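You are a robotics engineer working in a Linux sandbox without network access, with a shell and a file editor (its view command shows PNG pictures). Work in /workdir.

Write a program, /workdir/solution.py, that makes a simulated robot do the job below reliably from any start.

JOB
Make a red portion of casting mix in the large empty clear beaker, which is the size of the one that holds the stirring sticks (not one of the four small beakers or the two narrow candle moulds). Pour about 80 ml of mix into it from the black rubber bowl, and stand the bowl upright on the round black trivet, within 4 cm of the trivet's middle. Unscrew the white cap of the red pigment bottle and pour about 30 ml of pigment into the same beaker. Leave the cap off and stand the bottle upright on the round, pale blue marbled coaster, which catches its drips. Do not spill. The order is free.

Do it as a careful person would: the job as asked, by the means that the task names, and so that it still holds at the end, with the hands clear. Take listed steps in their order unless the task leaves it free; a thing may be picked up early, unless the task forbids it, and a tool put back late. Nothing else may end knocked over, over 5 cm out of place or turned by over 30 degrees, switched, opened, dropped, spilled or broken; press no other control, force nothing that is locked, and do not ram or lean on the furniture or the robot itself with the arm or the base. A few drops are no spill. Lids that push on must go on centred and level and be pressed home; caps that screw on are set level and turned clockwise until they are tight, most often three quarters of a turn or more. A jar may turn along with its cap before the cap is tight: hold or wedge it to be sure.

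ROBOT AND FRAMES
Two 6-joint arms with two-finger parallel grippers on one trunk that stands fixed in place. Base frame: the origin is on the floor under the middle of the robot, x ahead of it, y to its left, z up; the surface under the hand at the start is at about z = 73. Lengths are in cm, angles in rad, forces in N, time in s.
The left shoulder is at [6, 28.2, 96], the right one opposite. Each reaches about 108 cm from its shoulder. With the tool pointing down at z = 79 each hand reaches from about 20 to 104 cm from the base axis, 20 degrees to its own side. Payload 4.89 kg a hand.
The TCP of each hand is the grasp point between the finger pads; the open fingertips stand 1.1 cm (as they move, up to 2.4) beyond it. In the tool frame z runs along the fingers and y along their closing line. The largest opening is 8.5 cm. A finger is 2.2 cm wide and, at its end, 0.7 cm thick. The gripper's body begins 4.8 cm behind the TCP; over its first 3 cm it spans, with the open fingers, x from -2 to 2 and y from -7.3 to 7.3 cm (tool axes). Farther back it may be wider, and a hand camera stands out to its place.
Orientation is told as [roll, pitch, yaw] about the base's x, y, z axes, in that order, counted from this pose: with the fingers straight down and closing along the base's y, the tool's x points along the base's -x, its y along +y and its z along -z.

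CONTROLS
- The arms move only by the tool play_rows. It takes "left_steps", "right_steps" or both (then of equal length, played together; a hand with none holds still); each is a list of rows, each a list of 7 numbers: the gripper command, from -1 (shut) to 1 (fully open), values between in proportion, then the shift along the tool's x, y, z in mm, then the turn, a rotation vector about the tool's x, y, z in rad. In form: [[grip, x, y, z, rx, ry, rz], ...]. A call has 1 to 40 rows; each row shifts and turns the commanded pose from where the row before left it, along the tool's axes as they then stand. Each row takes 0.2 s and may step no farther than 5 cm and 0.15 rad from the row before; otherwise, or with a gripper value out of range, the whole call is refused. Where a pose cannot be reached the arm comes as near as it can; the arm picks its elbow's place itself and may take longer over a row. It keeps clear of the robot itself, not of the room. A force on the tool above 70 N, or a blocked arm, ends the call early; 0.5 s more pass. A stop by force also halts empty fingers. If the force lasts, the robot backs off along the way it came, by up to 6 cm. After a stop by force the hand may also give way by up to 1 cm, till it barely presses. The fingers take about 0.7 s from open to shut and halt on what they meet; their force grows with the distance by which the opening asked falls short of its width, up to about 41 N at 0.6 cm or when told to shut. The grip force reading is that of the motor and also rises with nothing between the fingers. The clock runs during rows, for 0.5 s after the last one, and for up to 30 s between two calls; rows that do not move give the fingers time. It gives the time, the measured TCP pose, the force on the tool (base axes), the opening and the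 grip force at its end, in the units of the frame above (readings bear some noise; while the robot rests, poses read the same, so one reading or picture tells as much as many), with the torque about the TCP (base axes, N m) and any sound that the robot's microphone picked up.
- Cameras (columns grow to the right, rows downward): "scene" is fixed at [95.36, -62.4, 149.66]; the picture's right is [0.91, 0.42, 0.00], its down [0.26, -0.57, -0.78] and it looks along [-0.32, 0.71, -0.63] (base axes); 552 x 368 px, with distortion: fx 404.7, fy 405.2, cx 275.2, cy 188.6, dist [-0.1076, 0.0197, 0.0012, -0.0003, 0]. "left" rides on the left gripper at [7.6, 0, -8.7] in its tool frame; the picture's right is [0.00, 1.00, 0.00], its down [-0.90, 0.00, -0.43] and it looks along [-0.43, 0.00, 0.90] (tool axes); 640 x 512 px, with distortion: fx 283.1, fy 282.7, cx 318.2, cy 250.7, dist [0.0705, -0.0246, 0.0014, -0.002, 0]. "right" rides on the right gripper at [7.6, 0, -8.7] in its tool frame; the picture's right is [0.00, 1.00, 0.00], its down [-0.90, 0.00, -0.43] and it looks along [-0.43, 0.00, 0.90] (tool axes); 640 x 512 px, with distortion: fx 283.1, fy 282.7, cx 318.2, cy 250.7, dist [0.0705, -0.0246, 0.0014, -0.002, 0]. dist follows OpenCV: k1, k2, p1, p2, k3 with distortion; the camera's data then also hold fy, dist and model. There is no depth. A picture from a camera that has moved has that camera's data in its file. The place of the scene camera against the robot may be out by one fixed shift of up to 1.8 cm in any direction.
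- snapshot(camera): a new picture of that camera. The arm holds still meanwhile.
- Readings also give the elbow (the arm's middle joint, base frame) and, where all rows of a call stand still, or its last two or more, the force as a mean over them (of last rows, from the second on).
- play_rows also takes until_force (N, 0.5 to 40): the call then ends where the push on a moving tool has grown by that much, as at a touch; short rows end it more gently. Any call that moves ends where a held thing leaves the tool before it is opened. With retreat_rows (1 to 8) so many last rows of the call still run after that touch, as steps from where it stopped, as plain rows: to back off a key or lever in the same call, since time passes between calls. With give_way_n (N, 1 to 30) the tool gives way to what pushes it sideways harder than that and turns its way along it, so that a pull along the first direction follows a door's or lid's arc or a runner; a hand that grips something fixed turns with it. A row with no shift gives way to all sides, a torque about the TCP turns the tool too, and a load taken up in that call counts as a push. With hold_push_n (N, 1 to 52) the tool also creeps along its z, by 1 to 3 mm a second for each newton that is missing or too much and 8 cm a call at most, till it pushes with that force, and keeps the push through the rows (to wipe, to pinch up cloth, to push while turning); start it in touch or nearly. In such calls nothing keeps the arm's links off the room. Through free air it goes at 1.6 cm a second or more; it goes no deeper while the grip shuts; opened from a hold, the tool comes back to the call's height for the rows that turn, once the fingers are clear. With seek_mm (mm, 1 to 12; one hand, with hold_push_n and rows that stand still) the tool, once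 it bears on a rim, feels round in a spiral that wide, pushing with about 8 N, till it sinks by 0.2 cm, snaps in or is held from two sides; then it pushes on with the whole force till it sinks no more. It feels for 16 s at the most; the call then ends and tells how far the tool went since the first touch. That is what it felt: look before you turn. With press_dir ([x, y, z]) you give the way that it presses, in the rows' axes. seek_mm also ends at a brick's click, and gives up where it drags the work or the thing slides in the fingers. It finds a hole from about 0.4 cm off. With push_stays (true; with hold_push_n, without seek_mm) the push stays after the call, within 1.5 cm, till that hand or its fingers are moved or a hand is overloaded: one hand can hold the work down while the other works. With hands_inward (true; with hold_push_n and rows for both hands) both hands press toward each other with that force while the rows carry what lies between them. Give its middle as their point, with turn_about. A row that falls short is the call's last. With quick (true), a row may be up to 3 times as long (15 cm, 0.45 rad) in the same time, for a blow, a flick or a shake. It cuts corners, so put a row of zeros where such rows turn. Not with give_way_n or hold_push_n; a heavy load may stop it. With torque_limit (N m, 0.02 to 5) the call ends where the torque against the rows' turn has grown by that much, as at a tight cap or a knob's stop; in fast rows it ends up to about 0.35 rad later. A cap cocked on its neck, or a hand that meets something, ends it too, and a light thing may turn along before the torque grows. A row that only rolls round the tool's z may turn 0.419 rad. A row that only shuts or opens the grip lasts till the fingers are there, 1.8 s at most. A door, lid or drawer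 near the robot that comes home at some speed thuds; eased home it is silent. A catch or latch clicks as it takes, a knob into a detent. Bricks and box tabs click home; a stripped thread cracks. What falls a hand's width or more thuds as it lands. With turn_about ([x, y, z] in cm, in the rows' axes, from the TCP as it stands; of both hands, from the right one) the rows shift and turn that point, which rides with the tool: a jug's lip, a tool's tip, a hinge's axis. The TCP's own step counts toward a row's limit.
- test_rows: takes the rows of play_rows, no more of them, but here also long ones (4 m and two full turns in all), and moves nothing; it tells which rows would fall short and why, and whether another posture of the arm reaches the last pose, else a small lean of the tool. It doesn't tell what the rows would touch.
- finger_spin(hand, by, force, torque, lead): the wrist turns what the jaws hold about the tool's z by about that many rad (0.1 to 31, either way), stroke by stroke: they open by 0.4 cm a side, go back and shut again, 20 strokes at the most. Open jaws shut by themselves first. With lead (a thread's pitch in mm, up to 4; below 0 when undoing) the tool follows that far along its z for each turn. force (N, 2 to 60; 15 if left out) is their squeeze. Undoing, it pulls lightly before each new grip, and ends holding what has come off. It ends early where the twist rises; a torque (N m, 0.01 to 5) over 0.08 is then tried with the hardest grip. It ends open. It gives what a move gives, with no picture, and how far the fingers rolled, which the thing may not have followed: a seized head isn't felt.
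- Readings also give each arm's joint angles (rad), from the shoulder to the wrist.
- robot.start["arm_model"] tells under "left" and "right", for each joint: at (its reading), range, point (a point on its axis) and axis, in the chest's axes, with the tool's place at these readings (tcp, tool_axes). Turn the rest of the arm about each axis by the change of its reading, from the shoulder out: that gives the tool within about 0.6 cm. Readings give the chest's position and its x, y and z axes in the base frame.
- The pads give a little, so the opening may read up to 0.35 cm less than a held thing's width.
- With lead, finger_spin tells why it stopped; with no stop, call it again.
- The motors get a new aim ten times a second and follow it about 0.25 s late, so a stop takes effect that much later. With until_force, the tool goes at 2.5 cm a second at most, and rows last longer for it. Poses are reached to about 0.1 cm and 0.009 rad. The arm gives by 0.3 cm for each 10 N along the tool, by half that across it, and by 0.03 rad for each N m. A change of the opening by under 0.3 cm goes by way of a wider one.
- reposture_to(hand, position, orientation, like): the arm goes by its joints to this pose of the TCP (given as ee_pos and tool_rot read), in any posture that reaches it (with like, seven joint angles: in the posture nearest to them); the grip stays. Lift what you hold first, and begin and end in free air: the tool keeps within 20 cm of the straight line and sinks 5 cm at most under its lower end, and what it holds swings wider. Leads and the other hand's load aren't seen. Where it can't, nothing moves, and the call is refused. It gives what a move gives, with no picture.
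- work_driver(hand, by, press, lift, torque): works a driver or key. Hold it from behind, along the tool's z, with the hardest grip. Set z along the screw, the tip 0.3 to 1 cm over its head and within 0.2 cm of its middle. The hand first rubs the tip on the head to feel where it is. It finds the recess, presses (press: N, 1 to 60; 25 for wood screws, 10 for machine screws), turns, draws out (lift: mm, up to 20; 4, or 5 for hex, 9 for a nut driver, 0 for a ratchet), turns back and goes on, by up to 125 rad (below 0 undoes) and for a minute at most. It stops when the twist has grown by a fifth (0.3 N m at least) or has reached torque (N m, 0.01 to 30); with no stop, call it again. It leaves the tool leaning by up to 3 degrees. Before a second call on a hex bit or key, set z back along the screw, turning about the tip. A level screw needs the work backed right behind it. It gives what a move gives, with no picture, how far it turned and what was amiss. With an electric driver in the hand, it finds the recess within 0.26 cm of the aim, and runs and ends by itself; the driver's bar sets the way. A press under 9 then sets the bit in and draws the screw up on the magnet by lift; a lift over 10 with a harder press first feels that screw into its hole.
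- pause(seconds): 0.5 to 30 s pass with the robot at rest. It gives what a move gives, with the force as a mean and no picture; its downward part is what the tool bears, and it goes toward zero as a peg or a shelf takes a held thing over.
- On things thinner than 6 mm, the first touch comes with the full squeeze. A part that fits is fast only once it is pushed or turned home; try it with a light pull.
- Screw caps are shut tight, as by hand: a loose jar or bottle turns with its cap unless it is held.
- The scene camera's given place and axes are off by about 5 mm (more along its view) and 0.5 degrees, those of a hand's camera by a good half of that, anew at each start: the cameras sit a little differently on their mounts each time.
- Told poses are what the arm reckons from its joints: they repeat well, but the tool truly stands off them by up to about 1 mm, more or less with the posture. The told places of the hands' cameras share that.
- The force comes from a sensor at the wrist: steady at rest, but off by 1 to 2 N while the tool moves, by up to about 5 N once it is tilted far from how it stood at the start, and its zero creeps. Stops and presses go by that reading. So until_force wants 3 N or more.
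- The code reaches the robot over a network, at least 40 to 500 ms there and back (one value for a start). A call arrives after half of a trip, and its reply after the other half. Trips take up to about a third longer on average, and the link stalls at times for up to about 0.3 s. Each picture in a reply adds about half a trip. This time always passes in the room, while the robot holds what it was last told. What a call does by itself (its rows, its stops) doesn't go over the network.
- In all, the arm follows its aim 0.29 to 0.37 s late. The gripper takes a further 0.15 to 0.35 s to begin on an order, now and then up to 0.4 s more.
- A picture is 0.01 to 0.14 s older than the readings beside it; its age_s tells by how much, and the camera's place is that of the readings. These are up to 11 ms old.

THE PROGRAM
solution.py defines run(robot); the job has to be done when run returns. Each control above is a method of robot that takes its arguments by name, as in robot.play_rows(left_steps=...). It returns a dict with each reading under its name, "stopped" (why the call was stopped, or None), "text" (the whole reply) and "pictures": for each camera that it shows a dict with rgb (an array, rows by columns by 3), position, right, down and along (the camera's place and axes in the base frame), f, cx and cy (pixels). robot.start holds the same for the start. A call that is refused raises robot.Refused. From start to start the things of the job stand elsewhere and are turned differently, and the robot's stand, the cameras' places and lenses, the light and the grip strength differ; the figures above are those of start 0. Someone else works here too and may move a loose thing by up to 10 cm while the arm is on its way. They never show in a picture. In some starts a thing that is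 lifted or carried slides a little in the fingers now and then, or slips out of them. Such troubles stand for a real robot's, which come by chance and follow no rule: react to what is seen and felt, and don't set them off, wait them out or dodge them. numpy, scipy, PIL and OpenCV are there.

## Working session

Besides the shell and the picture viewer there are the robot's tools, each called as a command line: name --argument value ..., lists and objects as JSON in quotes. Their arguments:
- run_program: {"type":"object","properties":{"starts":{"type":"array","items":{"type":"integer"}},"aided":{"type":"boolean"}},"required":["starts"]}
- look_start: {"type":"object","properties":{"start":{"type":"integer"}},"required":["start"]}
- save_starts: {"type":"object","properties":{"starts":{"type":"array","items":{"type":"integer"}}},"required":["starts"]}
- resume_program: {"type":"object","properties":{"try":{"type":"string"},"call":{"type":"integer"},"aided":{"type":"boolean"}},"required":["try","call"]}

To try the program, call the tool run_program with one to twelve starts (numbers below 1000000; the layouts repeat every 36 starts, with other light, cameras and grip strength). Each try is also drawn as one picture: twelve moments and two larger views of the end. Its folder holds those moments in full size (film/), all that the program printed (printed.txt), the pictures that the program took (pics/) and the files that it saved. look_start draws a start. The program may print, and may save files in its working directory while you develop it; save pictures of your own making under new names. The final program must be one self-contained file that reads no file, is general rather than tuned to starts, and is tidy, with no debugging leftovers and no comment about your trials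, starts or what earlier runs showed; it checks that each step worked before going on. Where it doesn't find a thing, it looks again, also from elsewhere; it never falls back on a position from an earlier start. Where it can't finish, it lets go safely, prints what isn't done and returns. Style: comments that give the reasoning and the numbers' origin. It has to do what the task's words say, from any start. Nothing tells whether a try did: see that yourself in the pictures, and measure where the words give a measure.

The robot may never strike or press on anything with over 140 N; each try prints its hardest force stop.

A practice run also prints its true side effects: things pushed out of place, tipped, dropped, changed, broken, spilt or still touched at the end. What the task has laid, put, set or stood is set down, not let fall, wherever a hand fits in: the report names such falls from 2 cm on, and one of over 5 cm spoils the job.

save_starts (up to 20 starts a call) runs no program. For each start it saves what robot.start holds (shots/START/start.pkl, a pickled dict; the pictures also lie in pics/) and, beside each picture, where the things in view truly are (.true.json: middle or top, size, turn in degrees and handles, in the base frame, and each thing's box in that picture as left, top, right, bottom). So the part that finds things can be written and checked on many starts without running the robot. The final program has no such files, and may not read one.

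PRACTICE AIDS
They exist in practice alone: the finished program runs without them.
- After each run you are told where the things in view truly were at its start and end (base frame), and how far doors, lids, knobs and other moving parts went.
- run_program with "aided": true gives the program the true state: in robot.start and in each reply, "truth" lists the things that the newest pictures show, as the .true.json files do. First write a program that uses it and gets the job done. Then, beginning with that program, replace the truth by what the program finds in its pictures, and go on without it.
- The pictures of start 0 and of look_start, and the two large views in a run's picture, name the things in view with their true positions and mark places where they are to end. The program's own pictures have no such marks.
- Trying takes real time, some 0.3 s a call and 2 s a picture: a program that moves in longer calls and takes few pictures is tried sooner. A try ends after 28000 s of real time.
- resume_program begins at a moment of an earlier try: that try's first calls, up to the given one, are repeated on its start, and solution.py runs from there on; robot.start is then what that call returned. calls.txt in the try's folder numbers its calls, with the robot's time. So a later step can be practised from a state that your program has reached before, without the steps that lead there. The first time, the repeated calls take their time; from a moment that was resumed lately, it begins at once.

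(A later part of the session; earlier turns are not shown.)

run_program --starts '[253,257,258,259,267,269,272,274,278,281,282,286]'

```text
start 253: the program ran to its end; ended at 485 s after 237 calls; force stops 0; side effects: none; picture: runs/023_start253/film.png
truly, at the start (base frame, cm): rubber mixing bowl middle [92.2, -9.6, 80.3], turned -88.0 degrees; large beaker middle [55.8, 6.1, 77.9], turned -106.0 degrees; trivet top [61.4, -44.5, 74.4], turned -121.0 degrees; pigment bottle middle [75.1, 10.8, 78.0], turned -139.0 degrees; blue marbled coaster middle [101.4, 14.0, 73.5], turned 8.0 degrees; red pigment cap middle [75.1, 10.8, 82.5], turned -139.0 degrees; stirring stick middle [82.8, -41.2, 80.4], turned -143.0 degrees; stirring stick middle [81.9, -42.5, 80.4], turned -111.0 degrees; stirring stick middle [84.1, -40.7, 80.4], turned -174.0 degrees; stirring stick middle [81.8, -43.9, 80.4], turned -81.0 degrees; power button middle [81.8, -14.4, 74.8], slid to -0.0 (shut 0.0, open 0.1); stirring stick middle [85.5, -41.0, 80.4], turned 158.0 degrees; tare button middle [83.4, -14.7, 75.1], slid to -0.0 (shut 0.0, open 0.1); stirring stick middle [82.4, -45.3, 80.4], turned -50.0 degrees; stirring stick middle [86.7, -41.8, 80.4], turned 128.0 degrees; trivet middle [61.4, -44.5, 73.7], turned -121.0 degrees
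truly, at the end (base frame, cm): rubber mixing bowl middle [61.4, -44.8, 78.8], turned -146.0 degrees; large beaker middle [55.8, 6.1, 77.9], turned -106.0 degrees; trivet top [61.4, -44.5, 74.4], turned -121.0 degrees; pigment bottle middle [101.5, 14.0, 79.0], turned 163.0 degrees; blue marbled coaster middle [101.4, 14.0, 73.5], turned 8.0 degrees; trivet middle [61.4, -44.5, 73.7], turned -121.0 degrees
truly, parts that move: power button slides from 0 (shut) to 1 (open) mm: -0 at the start, -0 to -0 on the way, -0 at the end; tare button slides from 0 (shut) to 1 (open) mm: -0 at the start, -0 to -0 on the way, -0 at the end; dial turns from 0 (shut) to 355 (open) degrees: 0 at the start, 0 to 0 on the way, 0 at the end; timer button slides from 0 (shut) to 1 (open) mm: -0 at the start, -0 to -0 on the way, -0 at the end; unit button slides from 0 (shut) to 1 (open) mm: -0 at the start, -0 to -0 on the way, -0 at the end; pail handle turns from 122 (shut) to 0 (open) degrees: 122 at the start, 122 to 122 on the way, 122 at the end
Done, with 79 ml of mix and 30 ml of pigment.

start 257: the program ran to its end; ended at 708 s after 492 calls; force stops 0; side effects: mixing bowl tipped; spilled 153 ml or g; something was spilt; picture: runs/023_start257/film.png
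truly, at the start (base frame, cm): rubber mixing bowl middle [92.2, 0.4, 80.3], turned -88.0 degrees; large beaker middle [60.8, 17.6, 77.9], turned -122.0 degrees; trivet top [59.9, -13.0, 74.4], turned -160.0 degrees; pigment bottle middle [72.0, 20.0, 78.0], turned -90.0 degrees; blue marbled coaster middle [104.5, 18.1, 73.5], turned -22.0 degrees; red pigment cap middle [72.0, 20.0, 82.5], turned -90.0 degrees; yellow pigment cap middle [82.0, 31.5, 82.5], turned -80.0 degrees; trivet middle [59.9, -13.0, 73.7], turned -160.0 degrees; blue pigment cap middle [82.5, 41.5, 82.5], turned -95.0 degrees; pigment bottle middle [82.0, 31.5, 78.0], turned -80.0 degrees; pigment bottle middle [82.5, 41.5, 78.0], turned -95.0 degrees
truly, at the end (base frame, cm): rubber mixing bowl middle [92.0, 1.8, 80.9], turned -93.0 degrees; large beaker middle [60.8, 17.6, 77.9], turned -122.0 degrees; trivet top [59.9, -13.0, 74.4], turned -160.0 degrees; pigment bottle middle [72.0, 20.0, 78.0], turned -90.0 degrees; blue marbled coaster middle [104.5, 18.1, 73.5], turned -22.0 degrees
truly, parts that move: power button slides from 0 (shut) to 1 (open) mm: -0 at the start, -0 to -0 on the way, -0 at the end; timer button slides from 0 (shut) to 1 (open) mm: -0 at the start, -0 to -0 on the way, -0 at the end; unit button slides from 0 (shut) to 1 (open) mm: -0 at the start, -0 to -0 on the way, -0 at the end; tare button slides from 0 (shut) to 1 (open) mm: -0 at the start, -0 to -0 on the way, -0 at the end
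Setback: a move was stopped: stopped in row 8 (left hand): the held thing left the tool; the commanded pose is now the measured one
Setback: the bowl is nowhere to be seen standing
Setback: the bowl is nowhere to be seen standing
Setback: the bowl is nowhere to be seen standing
Setback: the bowl is nowhere to be seen standing
Setback: the bowl is nowhere to be seen standing
Setback: the bowl is nowhere to be seen standing
Setback: the bowl is nowhere to be seen standing
Setback: the bowl is nowhere to be seen standing
Setback: the bowl is nowhere to be seen standing
Setback: the bowl is nowhere to be seen standing
Setback: the bowl is nowhere to be seen standing
Not done: pour 80 ml from the bowl
Not done: stand the bowl on the trivet
Not done: unscrew the cap
Not done: pour 30 ml from the bottle
Not done: stand the bottle on the coaster

start 258: the program ran to its end; ended at 517 s after 236 calls; force stops 0; side effects: none; picture: runs/023_start258/film.png
truly, at the start (base frame, cm): rubber mixing bowl middle [92.2, -4.6, 80.3], turned -88.0 degrees; large beaker middle [54.5, 6.4, 77.9], turned 9.0 degrees; trivet top [59.0, -19.3, 74.4], turned -130.0 degrees; pigment bottle middle [72.0, 15.0, 78.0], turned -90.0 degrees; blue marbled coaster middle [85.0, 10.9, 73.5], turned 105.0 degrees; trivet middle [59.0, -19.3, 73.7], turned -130.0 degrees; red pigment cap middle [72.0, 15.0, 82.5], turned -90.0 degrees; blue pigment cap middle [82.5, 36.5, 82.5], turned -95.0 degrees; stirring stick middle [82.8, -36.2, 80.4], turned -143.0 degrees; stirring stick middle [81.9, -37.5, 80.4], turned -111.0 degrees; yellow pigment cap middle [82.0, 26.5, 82.5], turned -80.0 degrees; stirring stick middle [81.8, -38.9, 80.4], turned -81.0 degrees;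 stirring stick middle [84.1, -35.7, 80.4], turned -174.0 degrees; stirring stick middle [85.5, -36.0, 80.4], turned 158.0 degrees; stirring stick middle [82.4, -40.3, 80.4], turned -50.0 degrees; stirring stick middle [83.5, -41.1, 80.4], turned -21.0 degrees
truly, at the end (base frame, cm): rubber mixing bowl middle [59.1, -19.6, 78.8], turned -128.0 degrees; large beaker middle [54.5, 6.4, 77.9], turned 9.0 degrees; pigment bottle middle [85.2, 10.8, 79.0], turned -98.0 degrees; blue marbled coaster middle [85.0, 10.9, 73.5], turned 105.0 degrees
truly, parts that move: power button slides from 0 (shut) to 1 (open) mm: -0 at the start, -0 to -0 on the way, -0 at the end; tare button slides from 0 (shut) to 1 (open) mm: -0 at the start, -0 to -0 on the way, -0 at the end; timer button slides from 0 (shut) to 1 (open) mm: -0 at the start, -0 to -0 on the way, -0 at the end; unit button slides from 0 (shut) to 1 (open) mm: -0 at the start, -0 to -0 on the way, -0 at the end
Done, with 81 ml of mix and 33 ml of pigment.

start 259: the program ran to its end; ended at 547 s after 244 calls; force stops 0; side effects: none; picture: runs/023_start259/film.png
truly, at the start (base frame, cm): rubber mixing bowl middle [87.2, 0.4, 80.3], turned -88.0 degrees; large beaker middle [49.1, 4.6, 77.9], turned -128.0 degrees; trivet top [51.6, -18.3, 74.4], turned 8.0 degrees; pigment bottle middle [67.3, -4.8, 78.0], turned -37.0 degrees; blue marbled coaster middle [82.3, 17.5, 73.5], turned -109.0 degrees; yellow pigment cap middle [77.0, 31.5, 82.5], turned -80.0 degrees; blue pigment cap middle [77.5, 41.5, 82.5], turned -95.0 degrees; pigment bottle middle [77.0, 31.5, 78.0], turned -80.0 degrees; red pigment cap middle [67.3, -4.8, 82.5], turned -37.0 degrees; stirring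 stick middle [76.9, -32.5, 80.4], turned -111.0 degrees; stirring stick middle [77.8, -31.2, 80.4], turned -143.0 degrees; stirring stick middle [76.8, -33.9, 80.4], turned -81.0 degrees; stirring stick middle [79.1, -30.7, 80.4], turned -174.0 degrees; stirring stick middle [77.4, -35.3, 80.4], turned -50.0 degrees; pigment bottle middle [77.5, 41.5, 78.0], turned -95.0 degrees; stirring stick middle [80.5, -31.0, 80.4], turned 158.0 degrees
truly, at the end (base frame, cm): rubber mixing bowl middle [51.4, -18.4, 78.8], turned -108.0 degrees; large beaker middle [49.1, 4.6, 77.9], turned -128.0 degrees; trivet top [51.6, -18.3, 74.4], turned 8.0 degrees; pigment bottle middle [82.6, 17.6, 79.0], turned 104.0 degrees; blue marbled coaster middle [82.3, 17.5, 73.5], turned -109.0 degrees; blue pigment cap middle [77.5, 41.5, 82.5], turned -95.0 degrees; tabbed wick middle [71.6, -57.7, 74.0], turned 91.0 degrees; small beaker middle [75.0, 50.8, 76.7], turned -80.0 degrees; pillar candle mould middle [75.0, -44.0, 78.0], turned -90.0 degrees; stirring stick middle [77.4, -35.3, 80.4], turned -50.0 degrees; stirring stick middle [76.8, -33.9, 80.4], turned -81.0 degrees; yellow pigment cap middle [77.0, 31.5, 82.5], turned -80.0 degrees; tabbed wick middle [74.0, -57.9, 74.0], turned 90.0 degrees; small beaker middle [76.1, 58.8, 76.7], turned -105.0 degrees; tabbed wick middle [72.8, -59.2, 74.0], turned -91.0 degrees; stirring stick middle [78.5, -36.1, 80.4], turned -21.0 degrees
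truly, parts that move: unit button slides from 0 (shut) to 1 (open) mm: -0 at the start, -0 to -0 on the way, -0 at the end; timer button slides from 0 (shut) to 1 (open) mm: -0 at the start, -0 to -0 on the way, -0 at the end; power button slides from 0 (shut) to 1 (open) mm: -0 at the start, -0 to -0 on the way, -0 at the end; tare button slides from 0 (shut) to 1 (open) mm: -0 at the start, -0 to -0 on the way, -0 at the end
Done, with 78 ml of mix and 28 ml of pigment.

start 267: the program ran to its end; ended at 462 s after 242 calls; force stops 0; side effects: none; picture: runs/023_start267/film.png
truly, at the start (base frame, cm): rubber mixing bowl middle [57.8, 9.6, 80.3], turned 92.0 degrees; large beaker middle [91.1, -13.1, 77.9], turned -109.0 degrees; trivet top [91.3, 11.8, 74.4], turned 89.0 degrees; pigment bottle middle [64.0, -6.1, 78.0], turned 46.0 degrees; blue marbled coaster middle [33.4, -16.4, 73.5], turned 70.0 degrees; blue pigment cap middle [67.5, -31.5, 82.5], turned 85.0 degrees; yellow pigment cap middle [68.0, -21.5, 82.5], turned 100.0 degrees; steel measuring jug middle [51.2, 27.2, 79.9], turned 114.0 degrees; red pigment cap middle [64.0, -6.1, 82.5], turned 46.0 degrees; powder pail middle [35.0, -46.0, 82.5], turned 110.0 degrees; small beaker middle [60.1, -39.8, 76.7], turned 115.0 degrees; pigment bottle middle [67.5, -31.5, 78.0], turned 85.0 degrees; pigment bottle middle [68.0, -21.5, 78.0], turned 100.0 degrees; stirring stick middle [64.5, 40.9, 80.4], turned -22.0 degrees; stirring stick middle [63.3, 41.8, 80.4], turned -52.0 degrees; stirring stick middle [65.9, 40.7, 80.4], turned 7.0 degrees
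truly, at the end (base frame, cm): rubber mixing bowl middle [91.3, 11.9, 78.8], turned -1.0 degrees; large beaker middle [89.7, -5.6, 77.9], turned -108.0 degrees; trivet top [91.3, 11.8, 74.4], turned 89.0 degrees; pigment bottle middle [33.5, -16.6, 79.0], turned -103.0 degrees; blue marbled coaster middle [33.4, -16.4, 73.5], turned 70.0 degrees; red jar lid middle [46.5, 53.0, 81.2], turned 70.0 degrees; yellow jar lid middle [37.0, 56.5, 81.2], turned 65.0 degrees; pail handle middle [28.6, -48.3, 84.9], turned to 122.0 degrees (shut 122.0, open 0.0); powder pail middle [35.0, -46.0, 82.5], turned 110.0 degrees; orange jar lid middle [47.5, 62.0, 81.2], turned 82.0 degrees; wax pellet jar middle [46.5, 53.0, 77.3], turned 70.0 degrees; green jar lid middle [38.0, 65.5, 81.2], turned 90.0 degrees; wax pellet jar middle [37.0, 56.5, 77.3], turned 65.0 degrees; stirring stick middle [62.9, 44.4, 80.4], turned -110.0 degrees; stirring stick middle [62.8, 43.1, 80.4], turned -81.0 degrees; stirring stick middle [63.8, 45.7, 80.4], turned -142.0 degrees
truly, parts that move: pail handle turns from 122 (shut) to 0 (open) degrees: 122 at the start, 122 to 122 on the way, 122 at the end; tare button slides from 0 (shut) to 1 (open) mm: -0 at the start, -0 to -0 on the way, -0 at the end; power button slides from 0 (shut) to 1 (open) mm: -0 at the start, -0 to -0 on the way, -0 at the end; unit button slides from 0 (shut) to 1 (open) mm: -0 at the start, -0 to -0 on the way, -0 at the end; timer button slides from 0 (shut) to 1 (open) mm: -0 at the start, -0 to -0 on the way, -0 at the end
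Done, with 79 ml of mix and 29 ml of pigment.

start 269: the program ran to its end; ended at 537 s after 231 calls; force stops 0; side effects: none; picture: runs/023_start269/film.png
truly, at the start (base frame, cm): rubber mixing bowl middle [57.8, -0.4, 80.3], turned 92.0 degrees; large beaker middle [89.2, -21.9, 77.9], turned 113.0 degrees; trivet top [82.3, 19.4, 74.4], turned -111.0 degrees; pigment bottle middle [62.6, -17.6, 78.0], turned 164.0 degrees; blue marbled coaster middle [33.0, -11.9, 73.5], turned -42.0 degrees; red pigment cap middle [62.6, -17.6, 82.5], turned 164.0 degrees; yellow pigment cap middle [68.0, -31.5, 82.5], turned 100.0 degrees; blue pigment cap middle [67.5, -41.5, 82.5], turned 85.0 degrees; pigment bottle middle [68.0, -31.5, 78.0], turned 100.0 degrees; pigment bottle middle [67.5, -41.5, 78.0], turned 85.0 degrees; steel measuring jug middle [51.2, 17.2, 79.9], turned 114.0 degrees; ribbed scale mat middle [57.6, -0.5, 75.8], turned 92.0 degrees; small beaker middle [60.1, -49.8, 76.7], turned 115.0 degrees; unit button middle [66.9, -4.8, 75.1], slid to -0.0 (shut 0.0, open 0.1); digital scale middle [60.5, -0.3, 74.3], turned 92.0 degrees; timer button middle [68.5, -4.4, 74.8], slid to -0.0 (shut 0.0, open 0.1)
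truly, at the end (base frame, cm): rubber mixing bowl middle [82.2, 19.6, 78.8], turned 42.0 degrees; large beaker middle [89.2, -21.9, 77.9], turned 113.0 degrees; trivet top [82.3, 19.4, 74.4], turned -111.0 degrees; pigment bottle middle [33.1, -11.9, 79.0], turned -85.0 degrees; blue marbled coaster middle [33.0, -11.9, 73.5], turned -42.0 degrees; red jar lid middle [46.5, 43.0, 81.2], turned 70.0 degrees; yellow jar lid middle [37.0, 46.5, 81.2], turned 65.0 degrees; powder pail middle [35.0, -56.0, 82.5], turned 110.0 degrees; pail handle middle [28.6, -58.3, 84.9], turned to 122.0 degrees (shut 122.0, open 0.0); wax pellet jar middle [46.5, 43.0, 77.3], turned 70.0 degrees; blue jar lid middle [27.0, 51.0, 81.2], turned 75.0 degrees; wax pellet jar middle [37.0, 46.5, 77.3], turned 65.0 degrees; pillar candle mould middle [58.5, 46.0, 78.0], turned 90.0 degrees; blue pigment cap middle [67.5, -41.5, 82.5], turned 85.0 degrees; small beaker middle [60.1, -49.8, 76.7], turned 115.0 degrees; small beaker middle [59.5, -58.3, 76.7], turned 90.0 degrees
truly, parts that move: unit button slides from 0 (shut) to 1 (open) mm: -0 at the start, -0 to -0 on the way, -0 at the end; timer button slides from 0 (shut) to 1 (open) mm: -0 at the start, -0 to -0 on the way, -0 at the end; pail handle turns from 122 (shut) to 0 (open) degrees: 122 at the start, 122 to 122 on the way, 122 at the end; tare button slides from 0 (shut) to 1 (open) mm: -0 at the start, -0 to -0 on the way, -0 at the end; power button slides from 0 (shut) to 1 (open) mm: -0 at the start, -0 to -0 on the way, -0 at the end
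Done, with 78 ml of mix and 30 ml of pigment.

start 272: the program ran to its end; ended at 474 s after 230 calls; force stops 0; side effects: none; picture: runs/023_start272/film.png
truly, at the start (base frame, cm): rubber mixing bowl middle [57.8, 9.6, 80.3], turned 92.0 degrees; large beaker middle [92.5, -7.9, 77.9], turned 35.0 degrees; trivet top [92.0, 20.3, 74.4], turned 24.0 degrees; pigment bottle middle [66.3, -4.4, 78.0], turned 108.0 degrees; blue marbled coaster middle [29.6, -15.0, 73.5], turned -121.0 degrees; yellow pigment cap middle [68.0, -21.5, 82.5], turned 100.0 degrees; steel measuring jug middle [51.2, 27.2, 79.9], turned 114.0 degrees; blue pigment cap middle [67.5, -31.5, 82.5], turned 85.0 degrees; red pigment cap middle [66.3, -4.4, 82.5], turned 108.0 degrees; ribbed scale mat middle [57.6, 9.5, 75.8], turned 92.0 degrees; pigment bottle middle [68.0, -21.5, 78.0], turned 100.0 degrees; digital scale middle [60.5, 9.7, 74.3], turned 92.0 degrees; tare button middle [66.6, 14.7, 75.1], slid to -0.0 (shut 0.0, open 0.1); pigment bottle middle [67.5, -31.5, 78.0], turned 85.0 degrees; power button middle [68.2, 14.4, 74.8], slid to -0.0 (shut 0.0, open 0.1); unit button middle [66.9, 5.2, 75.1], slid to -0.0 (shut 0.0, open 0.1)
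truly, at the end (base frame, cm): rubber mixing bowl middle [92.0, 20.2, 78.8], turned 165.0 degrees; large beaker middle [92.5, -7.9, 77.9], turned 35.0 degrees; trivet top [92.0, 20.3, 74.4], turned 24.0 degrees; pigment bottle middle [29.6, -15.2, 79.0], turned -98.0 degrees; blue marbled coaster middle [29.6, -15.0, 73.5], turned -121.0 degrees; red jar lid middle [46.5, 53.0, 81.2], turned 70.0 degrees; yellow jar lid middle [37.0, 56.5, 81.2], turned 65.0 degrees; pail handle middle [28.6, -48.3, 84.9], turned to 122.0 degrees (shut 122.0, open 0.0); powder pail middle [35.0, -46.0, 82.5], turned 110.0 degrees; orange jar lid middle [47.5, 62.0, 81.2], turned 82.0 degrees; wax pellet jar middle [46.5, 53.0, 77.3], turned 70.0 degrees; green jar lid middle [38.0, 65.5, 81.2], turned 90.0 degrees; wax pellet jar middle [37.0, 56.5, 77.3], turned 65.0 degrees; stirring stick middle [62.9, 44.4, 80.4], turned -110.0 degrees; stirring stick middle [62.8, 43.1, 80.4], turned -81.0 degrees; stirring stick middle [63.8, 45.7, 80.4], turned -142.0 degrees
truly, parts that move: tare button slides from 0 (shut) to 1 (open) mm: -0 at the start, -0 to -0 on the way, -0 at the end; power button slides from 0 (shut) to 1 (open) mm: -0 at the start, -0 to -0 on the way, -0 at the end; unit button slides from 0 (shut) to 1 (open) mm: -0 at the start, -0 to -0 on the way, -0 at the end; pail handle turns from 122 (shut) to 0 (open) degrees: 122 at the start, 122 to 122 on the way, 122 at the end; timer button slides from 0 (shut) to 1 (open) mm: -0 at the start, -0 to -0 on the way, -0 at the end
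Done, with 81 ml of mix and 30 ml of pigment.

start 274: the program ran to its end; ended at 441 s after 230 calls; force stops 0; side effects: none; picture: runs/023_start274/film.png
truly, at the start (base frame, cm): rubber mixing bowl middle [82.2, -9.6, 80.3], turned -88.0 degrees; large beaker middle [44.2, -7.6, 77.9], turned -138.0 degrees; trivet top [51.4, -27.0, 74.4], turned -173.0 degrees; pigment bottle middle [62.7, -6.7, 78.0], turned -155.0 degrees; blue marbled coaster middle [105.4, 4.9, 73.5], turned -93.0 degrees; stirring stick middle [71.9, -42.5, 80.4], turned -111.0 degrees; stirring stick middle [71.8, -43.9, 80.4], turned -81.0 degrees; stirring stick middle [72.8, -41.2, 80.4], turned -143.0 degrees; stirring stick middle [72.4, -45.3, 80.4], turned -50.0 degrees; stirring stick middle [74.1, -40.7, 80.4], turned -174.0 degrees; stirring stick middle [73.5, -46.1, 80.4], turned -21.0 degrees; stirring stick middle [75.5, -41.0, 80.4], turned 158.0 degrees; stirring stick middle [74.9, -46.2, 80.4], turned 8.0 degrees; stirring stick middle [76.7, -41.8, 80.4], turned 128.0 degrees; stirring stick middle [76.2, -45.7, 80.4], turned 38.0 degrees; stirring stick middle [77.2, -43.1, 80.4], turned 99.0 degrees
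truly, at the end (base frame, cm): rubber mixing bowl middle [51.2, -27.0, 78.8], turned -110.0 degrees; large beaker middle [44.2, -7.6, 77.9], turned -138.0 degrees; trivet top [51.4, -27.0, 74.4], turned -173.0 degrees; pigment bottle middle [105.6, 4.9, 79.0], turned -154.0 degrees; blue marbled coaster middle [105.4, 4.9, 73.5], turned -93.0 degrees; stirring stick middle [71.8, -43.9, 80.4], turned -81.0 degrees; stirring stick middle [72.4, -45.3, 80.4], turned -50.0 degrees; stirring stick middle [71.9, -42.5, 80.4], turned -111.0 degrees; stirring stick middle [73.5, -46.1, 80.4], turned -21.0 degrees; stirring stick middle [72.8, -41.2, 80.4], turned -143.0 degrees; pillar candle mould middle [70.0, -54.0, 78.0], turned -90.0 degrees; stirring stick middle [74.9, -46.2, 80.4], turned 8.0 degrees; stirring stick middle [74.1, -40.7, 80.4], turned -174.0 degrees; small beaker middle [71.1, 48.8, 76.7], turned -105.0 degrees; trivet middle [51.4, -27.0, 73.7], turned -173.0 degrees; small beaker middle [70.0, 40.8, 76.7], turned -80.0 degrees
truly, parts that move: power button slides from 0 (shut) to 1 (open) mm: -0 at the start, -0 to -0 on the way, -0 at the end; tare button slides from 0 (shut) to 1 (open) mm: -0 at the start, -0 to -0 on the way, -0 at the end; timer button slides from 0 (shut) to 1 (open) mm: -0 at the start, -0 to -0 on the way, -0 at the end; unit button slides from 0 (shut) to 1 (open) mm: -0 at the start, -0 to -0 on the way, -0 at the end; dial turns from 0 (shut) to 355 (open) degrees: 0 at the start, 0 to 0 on the way, 0 at the end
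Done, with 82 ml of mix and 32 ml of pigment.

start 278: the program ran to its end; ended at 477 s after 236 calls; force stops 0; side effects: none; picture: runs/023_start278/film.png
truly, at the start (base frame, cm): rubber mixing bowl middle [82.2, -4.6, 80.3], turned -88.0 degrees; large beaker middle [40.1, -2.2, 77.9], turned -171.0 degrees; trivet top [47.8, -42.6, 74.4], turned 140.0 degrees; pigment bottle middle [84.4, 22.3, 78.0], turned -130.0 degrees; blue marbled coaster middle [72.6, 13.0, 73.5], turned 152.0 degrees; yellow pigment cap middle [72.0, 26.5, 82.5], turned -80.0 degrees; blue pigment cap middle [72.5, 36.5, 82.5], turned -95.0 degrees; stirring stick middle [72.8, -36.2, 80.4], turned -143.0 degrees; stirring stick middle [71.9, -37.5, 80.4], turned -111.0 degrees; stirring stick middle [74.1, -35.7, 80.4], turned -173.0 degrees; pigment bottle middle [72.0, 26.5, 78.0], turned -80.0 degrees; stirring stick middle [71.8, -38.9, 80.4], turned -81.0 degrees; stirring stick middle [75.5, -35.9, 80.4], turned 158.0 degrees; stirring stick middle [72.4, -40.3, 80.4], turned -50.0 degrees
truly, at the end (base frame, cm): rubber mixing bowl middle [47.7, -42.6, 78.8], turned -118.0 degrees; large beaker middle [40.1, -2.2, 77.9], turned -171.0 degrees; trivet top [47.8, -42.6, 74.4], turned 140.0 degrees; pigment bottle middle [72.7, 12.9, 79.0], turned 151.0 degrees; blue marbled coaster middle [72.6, 13.0, 73.5], turned 152.0 degrees; trivet middle [47.8, -42.6, 73.7], turned 140.0 degrees; blue pigment cap middle [72.5, 36.5, 82.5], turned -95.0 degrees; stirring stick middle [71.8, -38.9, 80.4], turned -81.0 degrees; stirring stick middle [72.4, -40.3, 80.4], turned -50.0 degrees; pillar candle mould middle [70.0, -49.0, 78.0], turned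 -90.0 degrees; stirring stick middle [71.9, -37.5, 80.4], turned -111.0 degrees; stirring stick middle [73.5, -41.1, 80.4], turned -21.0 degrees; small beaker middle [69.9, 45.8, 76.7], turned -80.0 degrees; stirring stick middle [72.8, -36.2, 80.4], turned -143.0 degrees; stirring stick middle [74.9, -41.2, 80.4], turned 8.0 degrees; tabbed wick middle [66.6, -62.7, 74.0], turned 91.0 degrees
truly, parts that move: power button slides from 0 (shut) to 1 (open) mm: -0 at the start, -0 to -0 on the way, -0 at the end; tare button slides from 0 (shut) to 1 (open) mm: -0 at the start, -0 to -0 on the way, -0 at the end; timer button slides from 0 (shut) to 1 (open) mm: -0 at the start, -0 to -0 on the way, -0 at the end; unit button slides from 0 (shut) to 1 (open) mm: -0 at the start, -0 to -0 on the way, -0 at the end
Done, with 78 ml of mix and 30 ml of pigment.

start 281: the program ran to its end; ended at 558 s after 247 calls; force stops 0; side effects: none; picture: runs/023_start281/film.png
truly, at the start (base frame, cm): rubber mixing bowl middle [57.8, -0.4, 80.3], turned 92.0 degrees; large beaker middle [95.7, 6.4, 77.9], turned -76.0 degrees; trivet top [84.3, 24.3, 74.4], turned 149.0 degrees; pigment bottle middle [77.1, -28.2, 78.0], turned 176.0 degrees; blue marbled coaster middle [32.6, -21.6, 73.5], turned 100.0 degrees; yellow pigment cap middle [68.0, -31.5, 82.5], turned 100.0 degrees; blue pigment cap middle [67.5, -41.5, 82.5], turned 85.0 degrees; red pigment cap middle [77.1, -28.2, 82.5], turned 176.0 degrees; pigment bottle middle [68.0, -31.5, 78.0], turned 100.0 degrees; pigment bottle middle [67.5, -41.5, 78.0], turned 85.0 degrees; steel measuring jug middle [51.2, 17.3, 79.9], turned 114.0 degrees; ribbed scale mat middle [57.6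, -0.4, 75.8], turned 92.0 degrees; small beaker middle [60.2, -49.8, 76.7], turned 115.0 degrees; small beaker middle [70.1, -50.8, 76.7], turned 100.0 degrees; tare button middle [66.6, 4.7, 75.1], slid to -0.0 (shut 0.0, open 0.1); digital scale middle [60.5, -0.3, 74.3], turned 92.0 degrees
truly, at the end (base frame, cm): rubber mixing bowl middle [84.3, 24.4, 78.8], turned 144.0 degrees; large beaker middle [95.7, 6.4, 77.9], turned -76.0 degrees; trivet top [84.3, 24.3, 74.4], turned 149.0 degrees; pigment bottle middle [32.7, -21.8, 79.0], turned -17.0 degrees; blue marbled coaster middle [32.6, -21.6, 73.5], turned 100.0 degrees; orange jar lid middle [47.5, 52.0, 81.2], turned 82.0 degrees; red jar lid middle [46.5, 43.0, 81.2], turned 70.0 degrees; yellow jar lid middle [37.0, 46.5, 81.2], turned 65.0 degrees; green jar lid middle [38.0, 55.5, 81.2], turned 90.0 degrees; powder pail middle [35.0, -56.0, 82.5], turned 110.0 degrees; pail handle middle [28.6, -58.3, 84.9], turned to 122.0 degrees (shut 122.0, open 0.0); wax pellet jar middle [47.5, 52.0, 77.3], turned 82.0 degrees; blue jar lid middle [27.0, 51.0, 81.2], turned 75.0 degrees; wax pellet jar middle [46.5, 43.0, 77.3], turned 70.0 degrees; wax pellet jar middle [37.0, 46.5, 77.3], turned 65.0 degrees; wax pellet jar middle [38.0, 55.5, 77.3], turned 90.0 degrees
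truly, parts that move: tare button slides from 0 (shut) to 1 (open) mm: -0 at the start, -0 to -0 on the way, -0 at the end; pail handle turns from 122 (shut) to 0 (open) degrees: 122 at the start, 122 to 122 on the way, 122 at the end; power button slides from 0 (shut) to 1 (open) mm: -0 at the start, -0 to -0 on the way, -0 at the end; timer button slides from 0 (shut) to 1 (open) mm: -0 at the start, -0 to -0 on the way, -0 at the end; unit button slides from 0 (shut) to 1 (open) mm: -0 at the start, -0 to -0 on the way, -0 at the end
Done, with 78 ml of mix and 32 ml of pigment.

start 282: the program ran to its end; ended at 467 s after 230 calls; force stops 0; side effects: none; picture: runs/023_start282/film.png
truly, at the start (base frame, cm): rubber mixing bowl middle [92.2, -4.6, 80.3], turned -88.0 degrees; large beaker middle [68.5, -11.5, 77.9], turned -68.0 degrees; trivet top [65.3, -37.0, 74.4], turned -97.0 degrees; pigment bottle middle [76.7, 13.4, 78.0], turned 162.0 degrees; blue marbled coaster middle [92.1, 26.7, 73.5], turned -172.0 degrees; red pigment cap middle [76.7, 13.4, 82.5], turned 162.0 degrees; trivet middle [65.3, -37.0, 73.7], turned -97.0 degrees; yellow pigment cap middle [82.0, 26.5, 82.5], turned -80.0 degrees; stirring stick middle [81.9, -37.5, 80.4], turned -111.0 degrees; blue pigment cap middle [82.5, 36.5, 82.5], turned -95.0 degrees; stirring stick middle [81.8, -38.9, 80.4], turned -81.0 degrees; stirring stick middle [82.8, -36.2, 80.4], turned -143.0 degrees; stirring stick middle [82.4, -40.3, 80.4], turned -50.0 degrees; stirring stick middle [84.1, -35.7, 80.4], turned -174.0 degrees; stirring stick middle [83.5, -41.1, 80.4], turned -21.0 degrees; pigment bottle middle [82.0, 26.5, 78.0], turned -80.0 degrees
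truly, at the end (base frame, cm): rubber mixing bowl middle [65.2, -38.1, 78.8], turned -146.0 degrees; large beaker middle [68.5, -11.5, 77.9], turned -68.0 degrees; trivet top [65.3, -37.1, 74.4], turned -97.0 degrees; pigment bottle middle [92.3, 26.7, 79.0], turned 63.0 degrees; blue marbled coaster middle [92.1, 26.7, 73.5], turned -172.0 degrees; trivet middle [65.3, -37.1, 73.7], turned -97.0 degrees
truly, parts that move: power button slides from 0 (shut) to 1 (open) mm: -0 at the start, -0 to -0 on the way, -0 at the end; tare button slides from 0 (shut) to 1 (open) mm: -0 at the start, -0 to -0 on the way, -0 at the end; timer button slides from 0 (shut) to 1 (open) mm: -0 at the start, -0 to -0 on the way, -0 at the end; unit button slides from 0 (shut) to 1 (open) mm: -0 at the start, -0 to -0 on the way, -0 at the end; pail handle turns from 122 (shut) to 0 (open) degrees: 122 at the start, 122 to 122 on the way, 122 at the end
Done, with 79 ml of mix and 32 ml of pigment.

start 286: the program ran to its end; ended at 504 s after 248 calls; force stops 0; side effects: none; picture: runs/023_start286/film.png
truly, at the start (base frame, cm): rubber mixing bowl middle [87.2, -9.6, 80.3], turned -88.0 degrees; large beaker middle [50.0, -19.2, 77.9], turned -118.0 degrees; trivet top [62.8, -39.5, 74.4], turned -121.0 degrees; pigment bottle middle [70.4, 6.1, 78.0], turned 105.0 degrees; blue marbled coaster middle [96.8, 14.8, 73.5], turned 175.0 degrees; red pigment cap middle [70.4, 6.1, 82.5], turned 105.0 degrees; stirring stick middle [77.8, -41.2, 80.4], turned -143.0 degrees; stirring stick middle [76.9, -42.5, 80.4], turned -111.0 degrees; stirring stick middle [79.1, -40.7, 80.4], turned -174.0 degrees; stirring stick middle [76.8, -43.9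, 80.4], turned -81.0 degrees; yellow pigment cap middle [77.0, 21.5, 82.5], turned -80.0 degrees; stirring stick middle [80.5, -41.0, 80.4], turned 158.0 degrees; stirring stick middle [77.4, -45.3, 80.4], turned -50.0 degrees; trivet middle [62.8, -39.5, 73.7], turned -121.0 degrees; stirring stick middle [81.7, -41.8, 80.4], turned 128.0 degrees; stirring stick middle [78.5, -46.1, 80.4], turned -21.0 degrees
truly, at the end (base frame, cm): rubber mixing bowl middle [62.7, -39.6, 78.8], turned -109.0 degrees; large beaker middle [55.4, -12.3, 77.9], turned -118.0 degrees; trivet top [62.8, -39.5, 74.4], turned -121.0 degrees; pigment bottle middle [96.8, 14.8, 79.0], turned 47.0 degrees; blue marbled coaster middle [96.8, 14.8, 73.5], turned 175.0 degrees; trivet middle [62.8, -39.5, 73.7], turned -121.0 degrees; stirring stick middle [76.8, -43.9, 80.4], turned -81.0 degrees; stirring stick middle [77.4, -45.3, 80.4], turned -50.0 degrees; stirring stick middle [76.9, -42.5, 80.4], turned -111.0 degrees; stirring stick middle [78.5, -46.1, 80.4], turned -21.0 degrees; pillar candle mould middle [75.0, -54.0, 78.0], turned -90.0 degrees; stirring stick middle [77.8, -41.2, 80.4], turned -143.0 degrees; small beaker middle [76.1, 48.8, 76.7], turned -105.0 degrees; stirring stick middle [79.9, -46.2, 80.4], turned 8.0 degrees; small beaker middle [75.0, 40.8, 76.7], turned -80.0 degrees; stirring stick middle [79.1, -40.7, 80.4], turned -174.0 degrees
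truly, parts that move: power button slides from 0 (shut) to 1 (open) mm: -0 at the start, -0 to -0 on the way, -0 at the end; tare button slides from 0 (shut) to 1 (open) mm: -0 at the start, -0 to -0 on the way, -0 at the end; timer button slides from 0 (shut) to 1 (open) mm: -0 at the start, -0 to -0 on the way, -0 at the end; unit button slides from 0 (shut) to 1 (open) mm: -0 at the start, -0 to -0 on the way, -0 at the end; pail handle turns from 122 (shut) to 0 (open) degrees: 122 at the start, 122 to 122 on the way, 122 at the end; dial turns from 0 (shut) to 355 (open) degrees: 0 at the start, 0 to 0 on the way, 0 at the end
Done, with 77 ml of mix and 28 ml of pigment.
```

View /workdir/runs/023_start257/film.png

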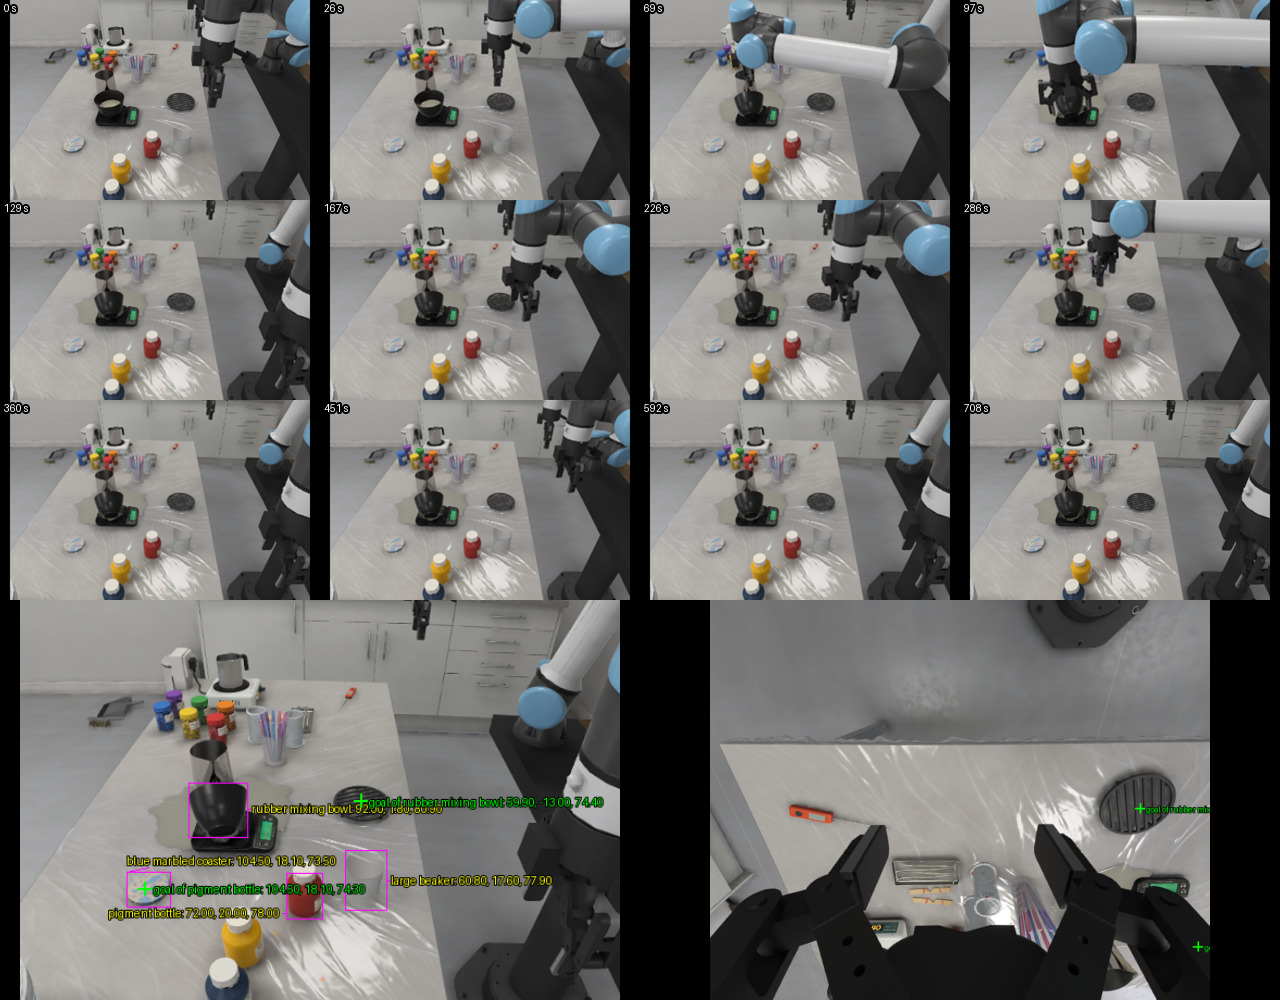

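```bash
cd /workdir; ls runs/023_start257 runs/023_start257/film; ls runs/023_start257/pics | head -60; head -50 runs/023_start257/calls.txt | cut -c1-260
```

```text
runs/023_start257:
calls.txt
film
film.png
pics
printed.txt
solution.py

runs/023_start257/film:
00_0s.png
01_26s.png
02_69s.png
03_97s.png
04_129s.png
05_167s.png
06_226s.png
07_286s.png
08_360s.png
09_451s.png
10_592s.png
11_708s.png
000_left.json
000_left.png
000_right.json
000_right.png
000_scene.json
000_scene.png
009_left.json
009_left.png
010_right.json
010_right.png
012_left.json
012_left.png
013_right.json
013_right.png
016_left.json
016_left.png
017_right.json
017_right.png
019_left.json
019_left.png
020_right.json
020_right.png
023_left.json
023_left.png
024_right.json
024_right.png
026_left.json
026_left.png
027_right.json
027_right.png
030_left.json
030_left.png
031_right.json
031_right.png
035_left.json
035_left.png
037_left.json
037_left.png
042_left.json
042_left.png
053_left.json
053_left.png
054_right.json
054_right.png
056_left.json
056_left.png
057_right.json
057_right.png
060_left.json
060_left.png
061_right.json
061_right.png
063_left.json
063_left.png
064_right.json
064_right.png
067_left.json
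067_left.png
068_right.json
068_right.png
1 1.6 s pause
2 2.9 s play_rows
3 6.4 s play_rows
4 7.7 s play_rows
5 10.4 s play_rows
6 13.7 s play_rows
7 13.9 s snapshot
8 14.2 s snapshot
9 17.0 s play_rows
10 17.2 s snapshot
11 17.5 s snapshot
12 19.7 s play_rows
13 19.9 s snapshot
14 20.2 s snapshot
15 22.6 s play_rows
16 22.8 s snapshot
17 23.0 s snapshot
18 25.9 s play_rows
19 26.1 s snapshot
20 26.4 s snapshot
21 28.8 s play_rows
22 29.0 s snapshot
23 29.3 s snapshot
24 33.1 s play_rows
25 33.3 s snapshot
26 33.6 s snapshot
27 37.0 s play_rows
28 48.4 s play_rows
29 48.6 s snapshot
30 51.0 s play_rows
31 51.2 s snapshot
32 56.3 s play_rows
33 58.0 s play_rows
34 60.9 s play_rows
35 61.0 s snapshot
36 63.5 s play_rows
37 65.2 s pause
38 66.5 s play_rows
39 68.0 s play_rows
40 69.3 s play_rows
41 73.6 s play_rows
42 76.9 s play_rows
43 77.1 s snapshot
44 77.4 s snapshot
45 80.2 s play_rows
46 80.4 s snapshot
47 80.7 s snapshot
48 82.8 s play_rows
49 83.0 s snapshot
50 83.4 s snapshot
```

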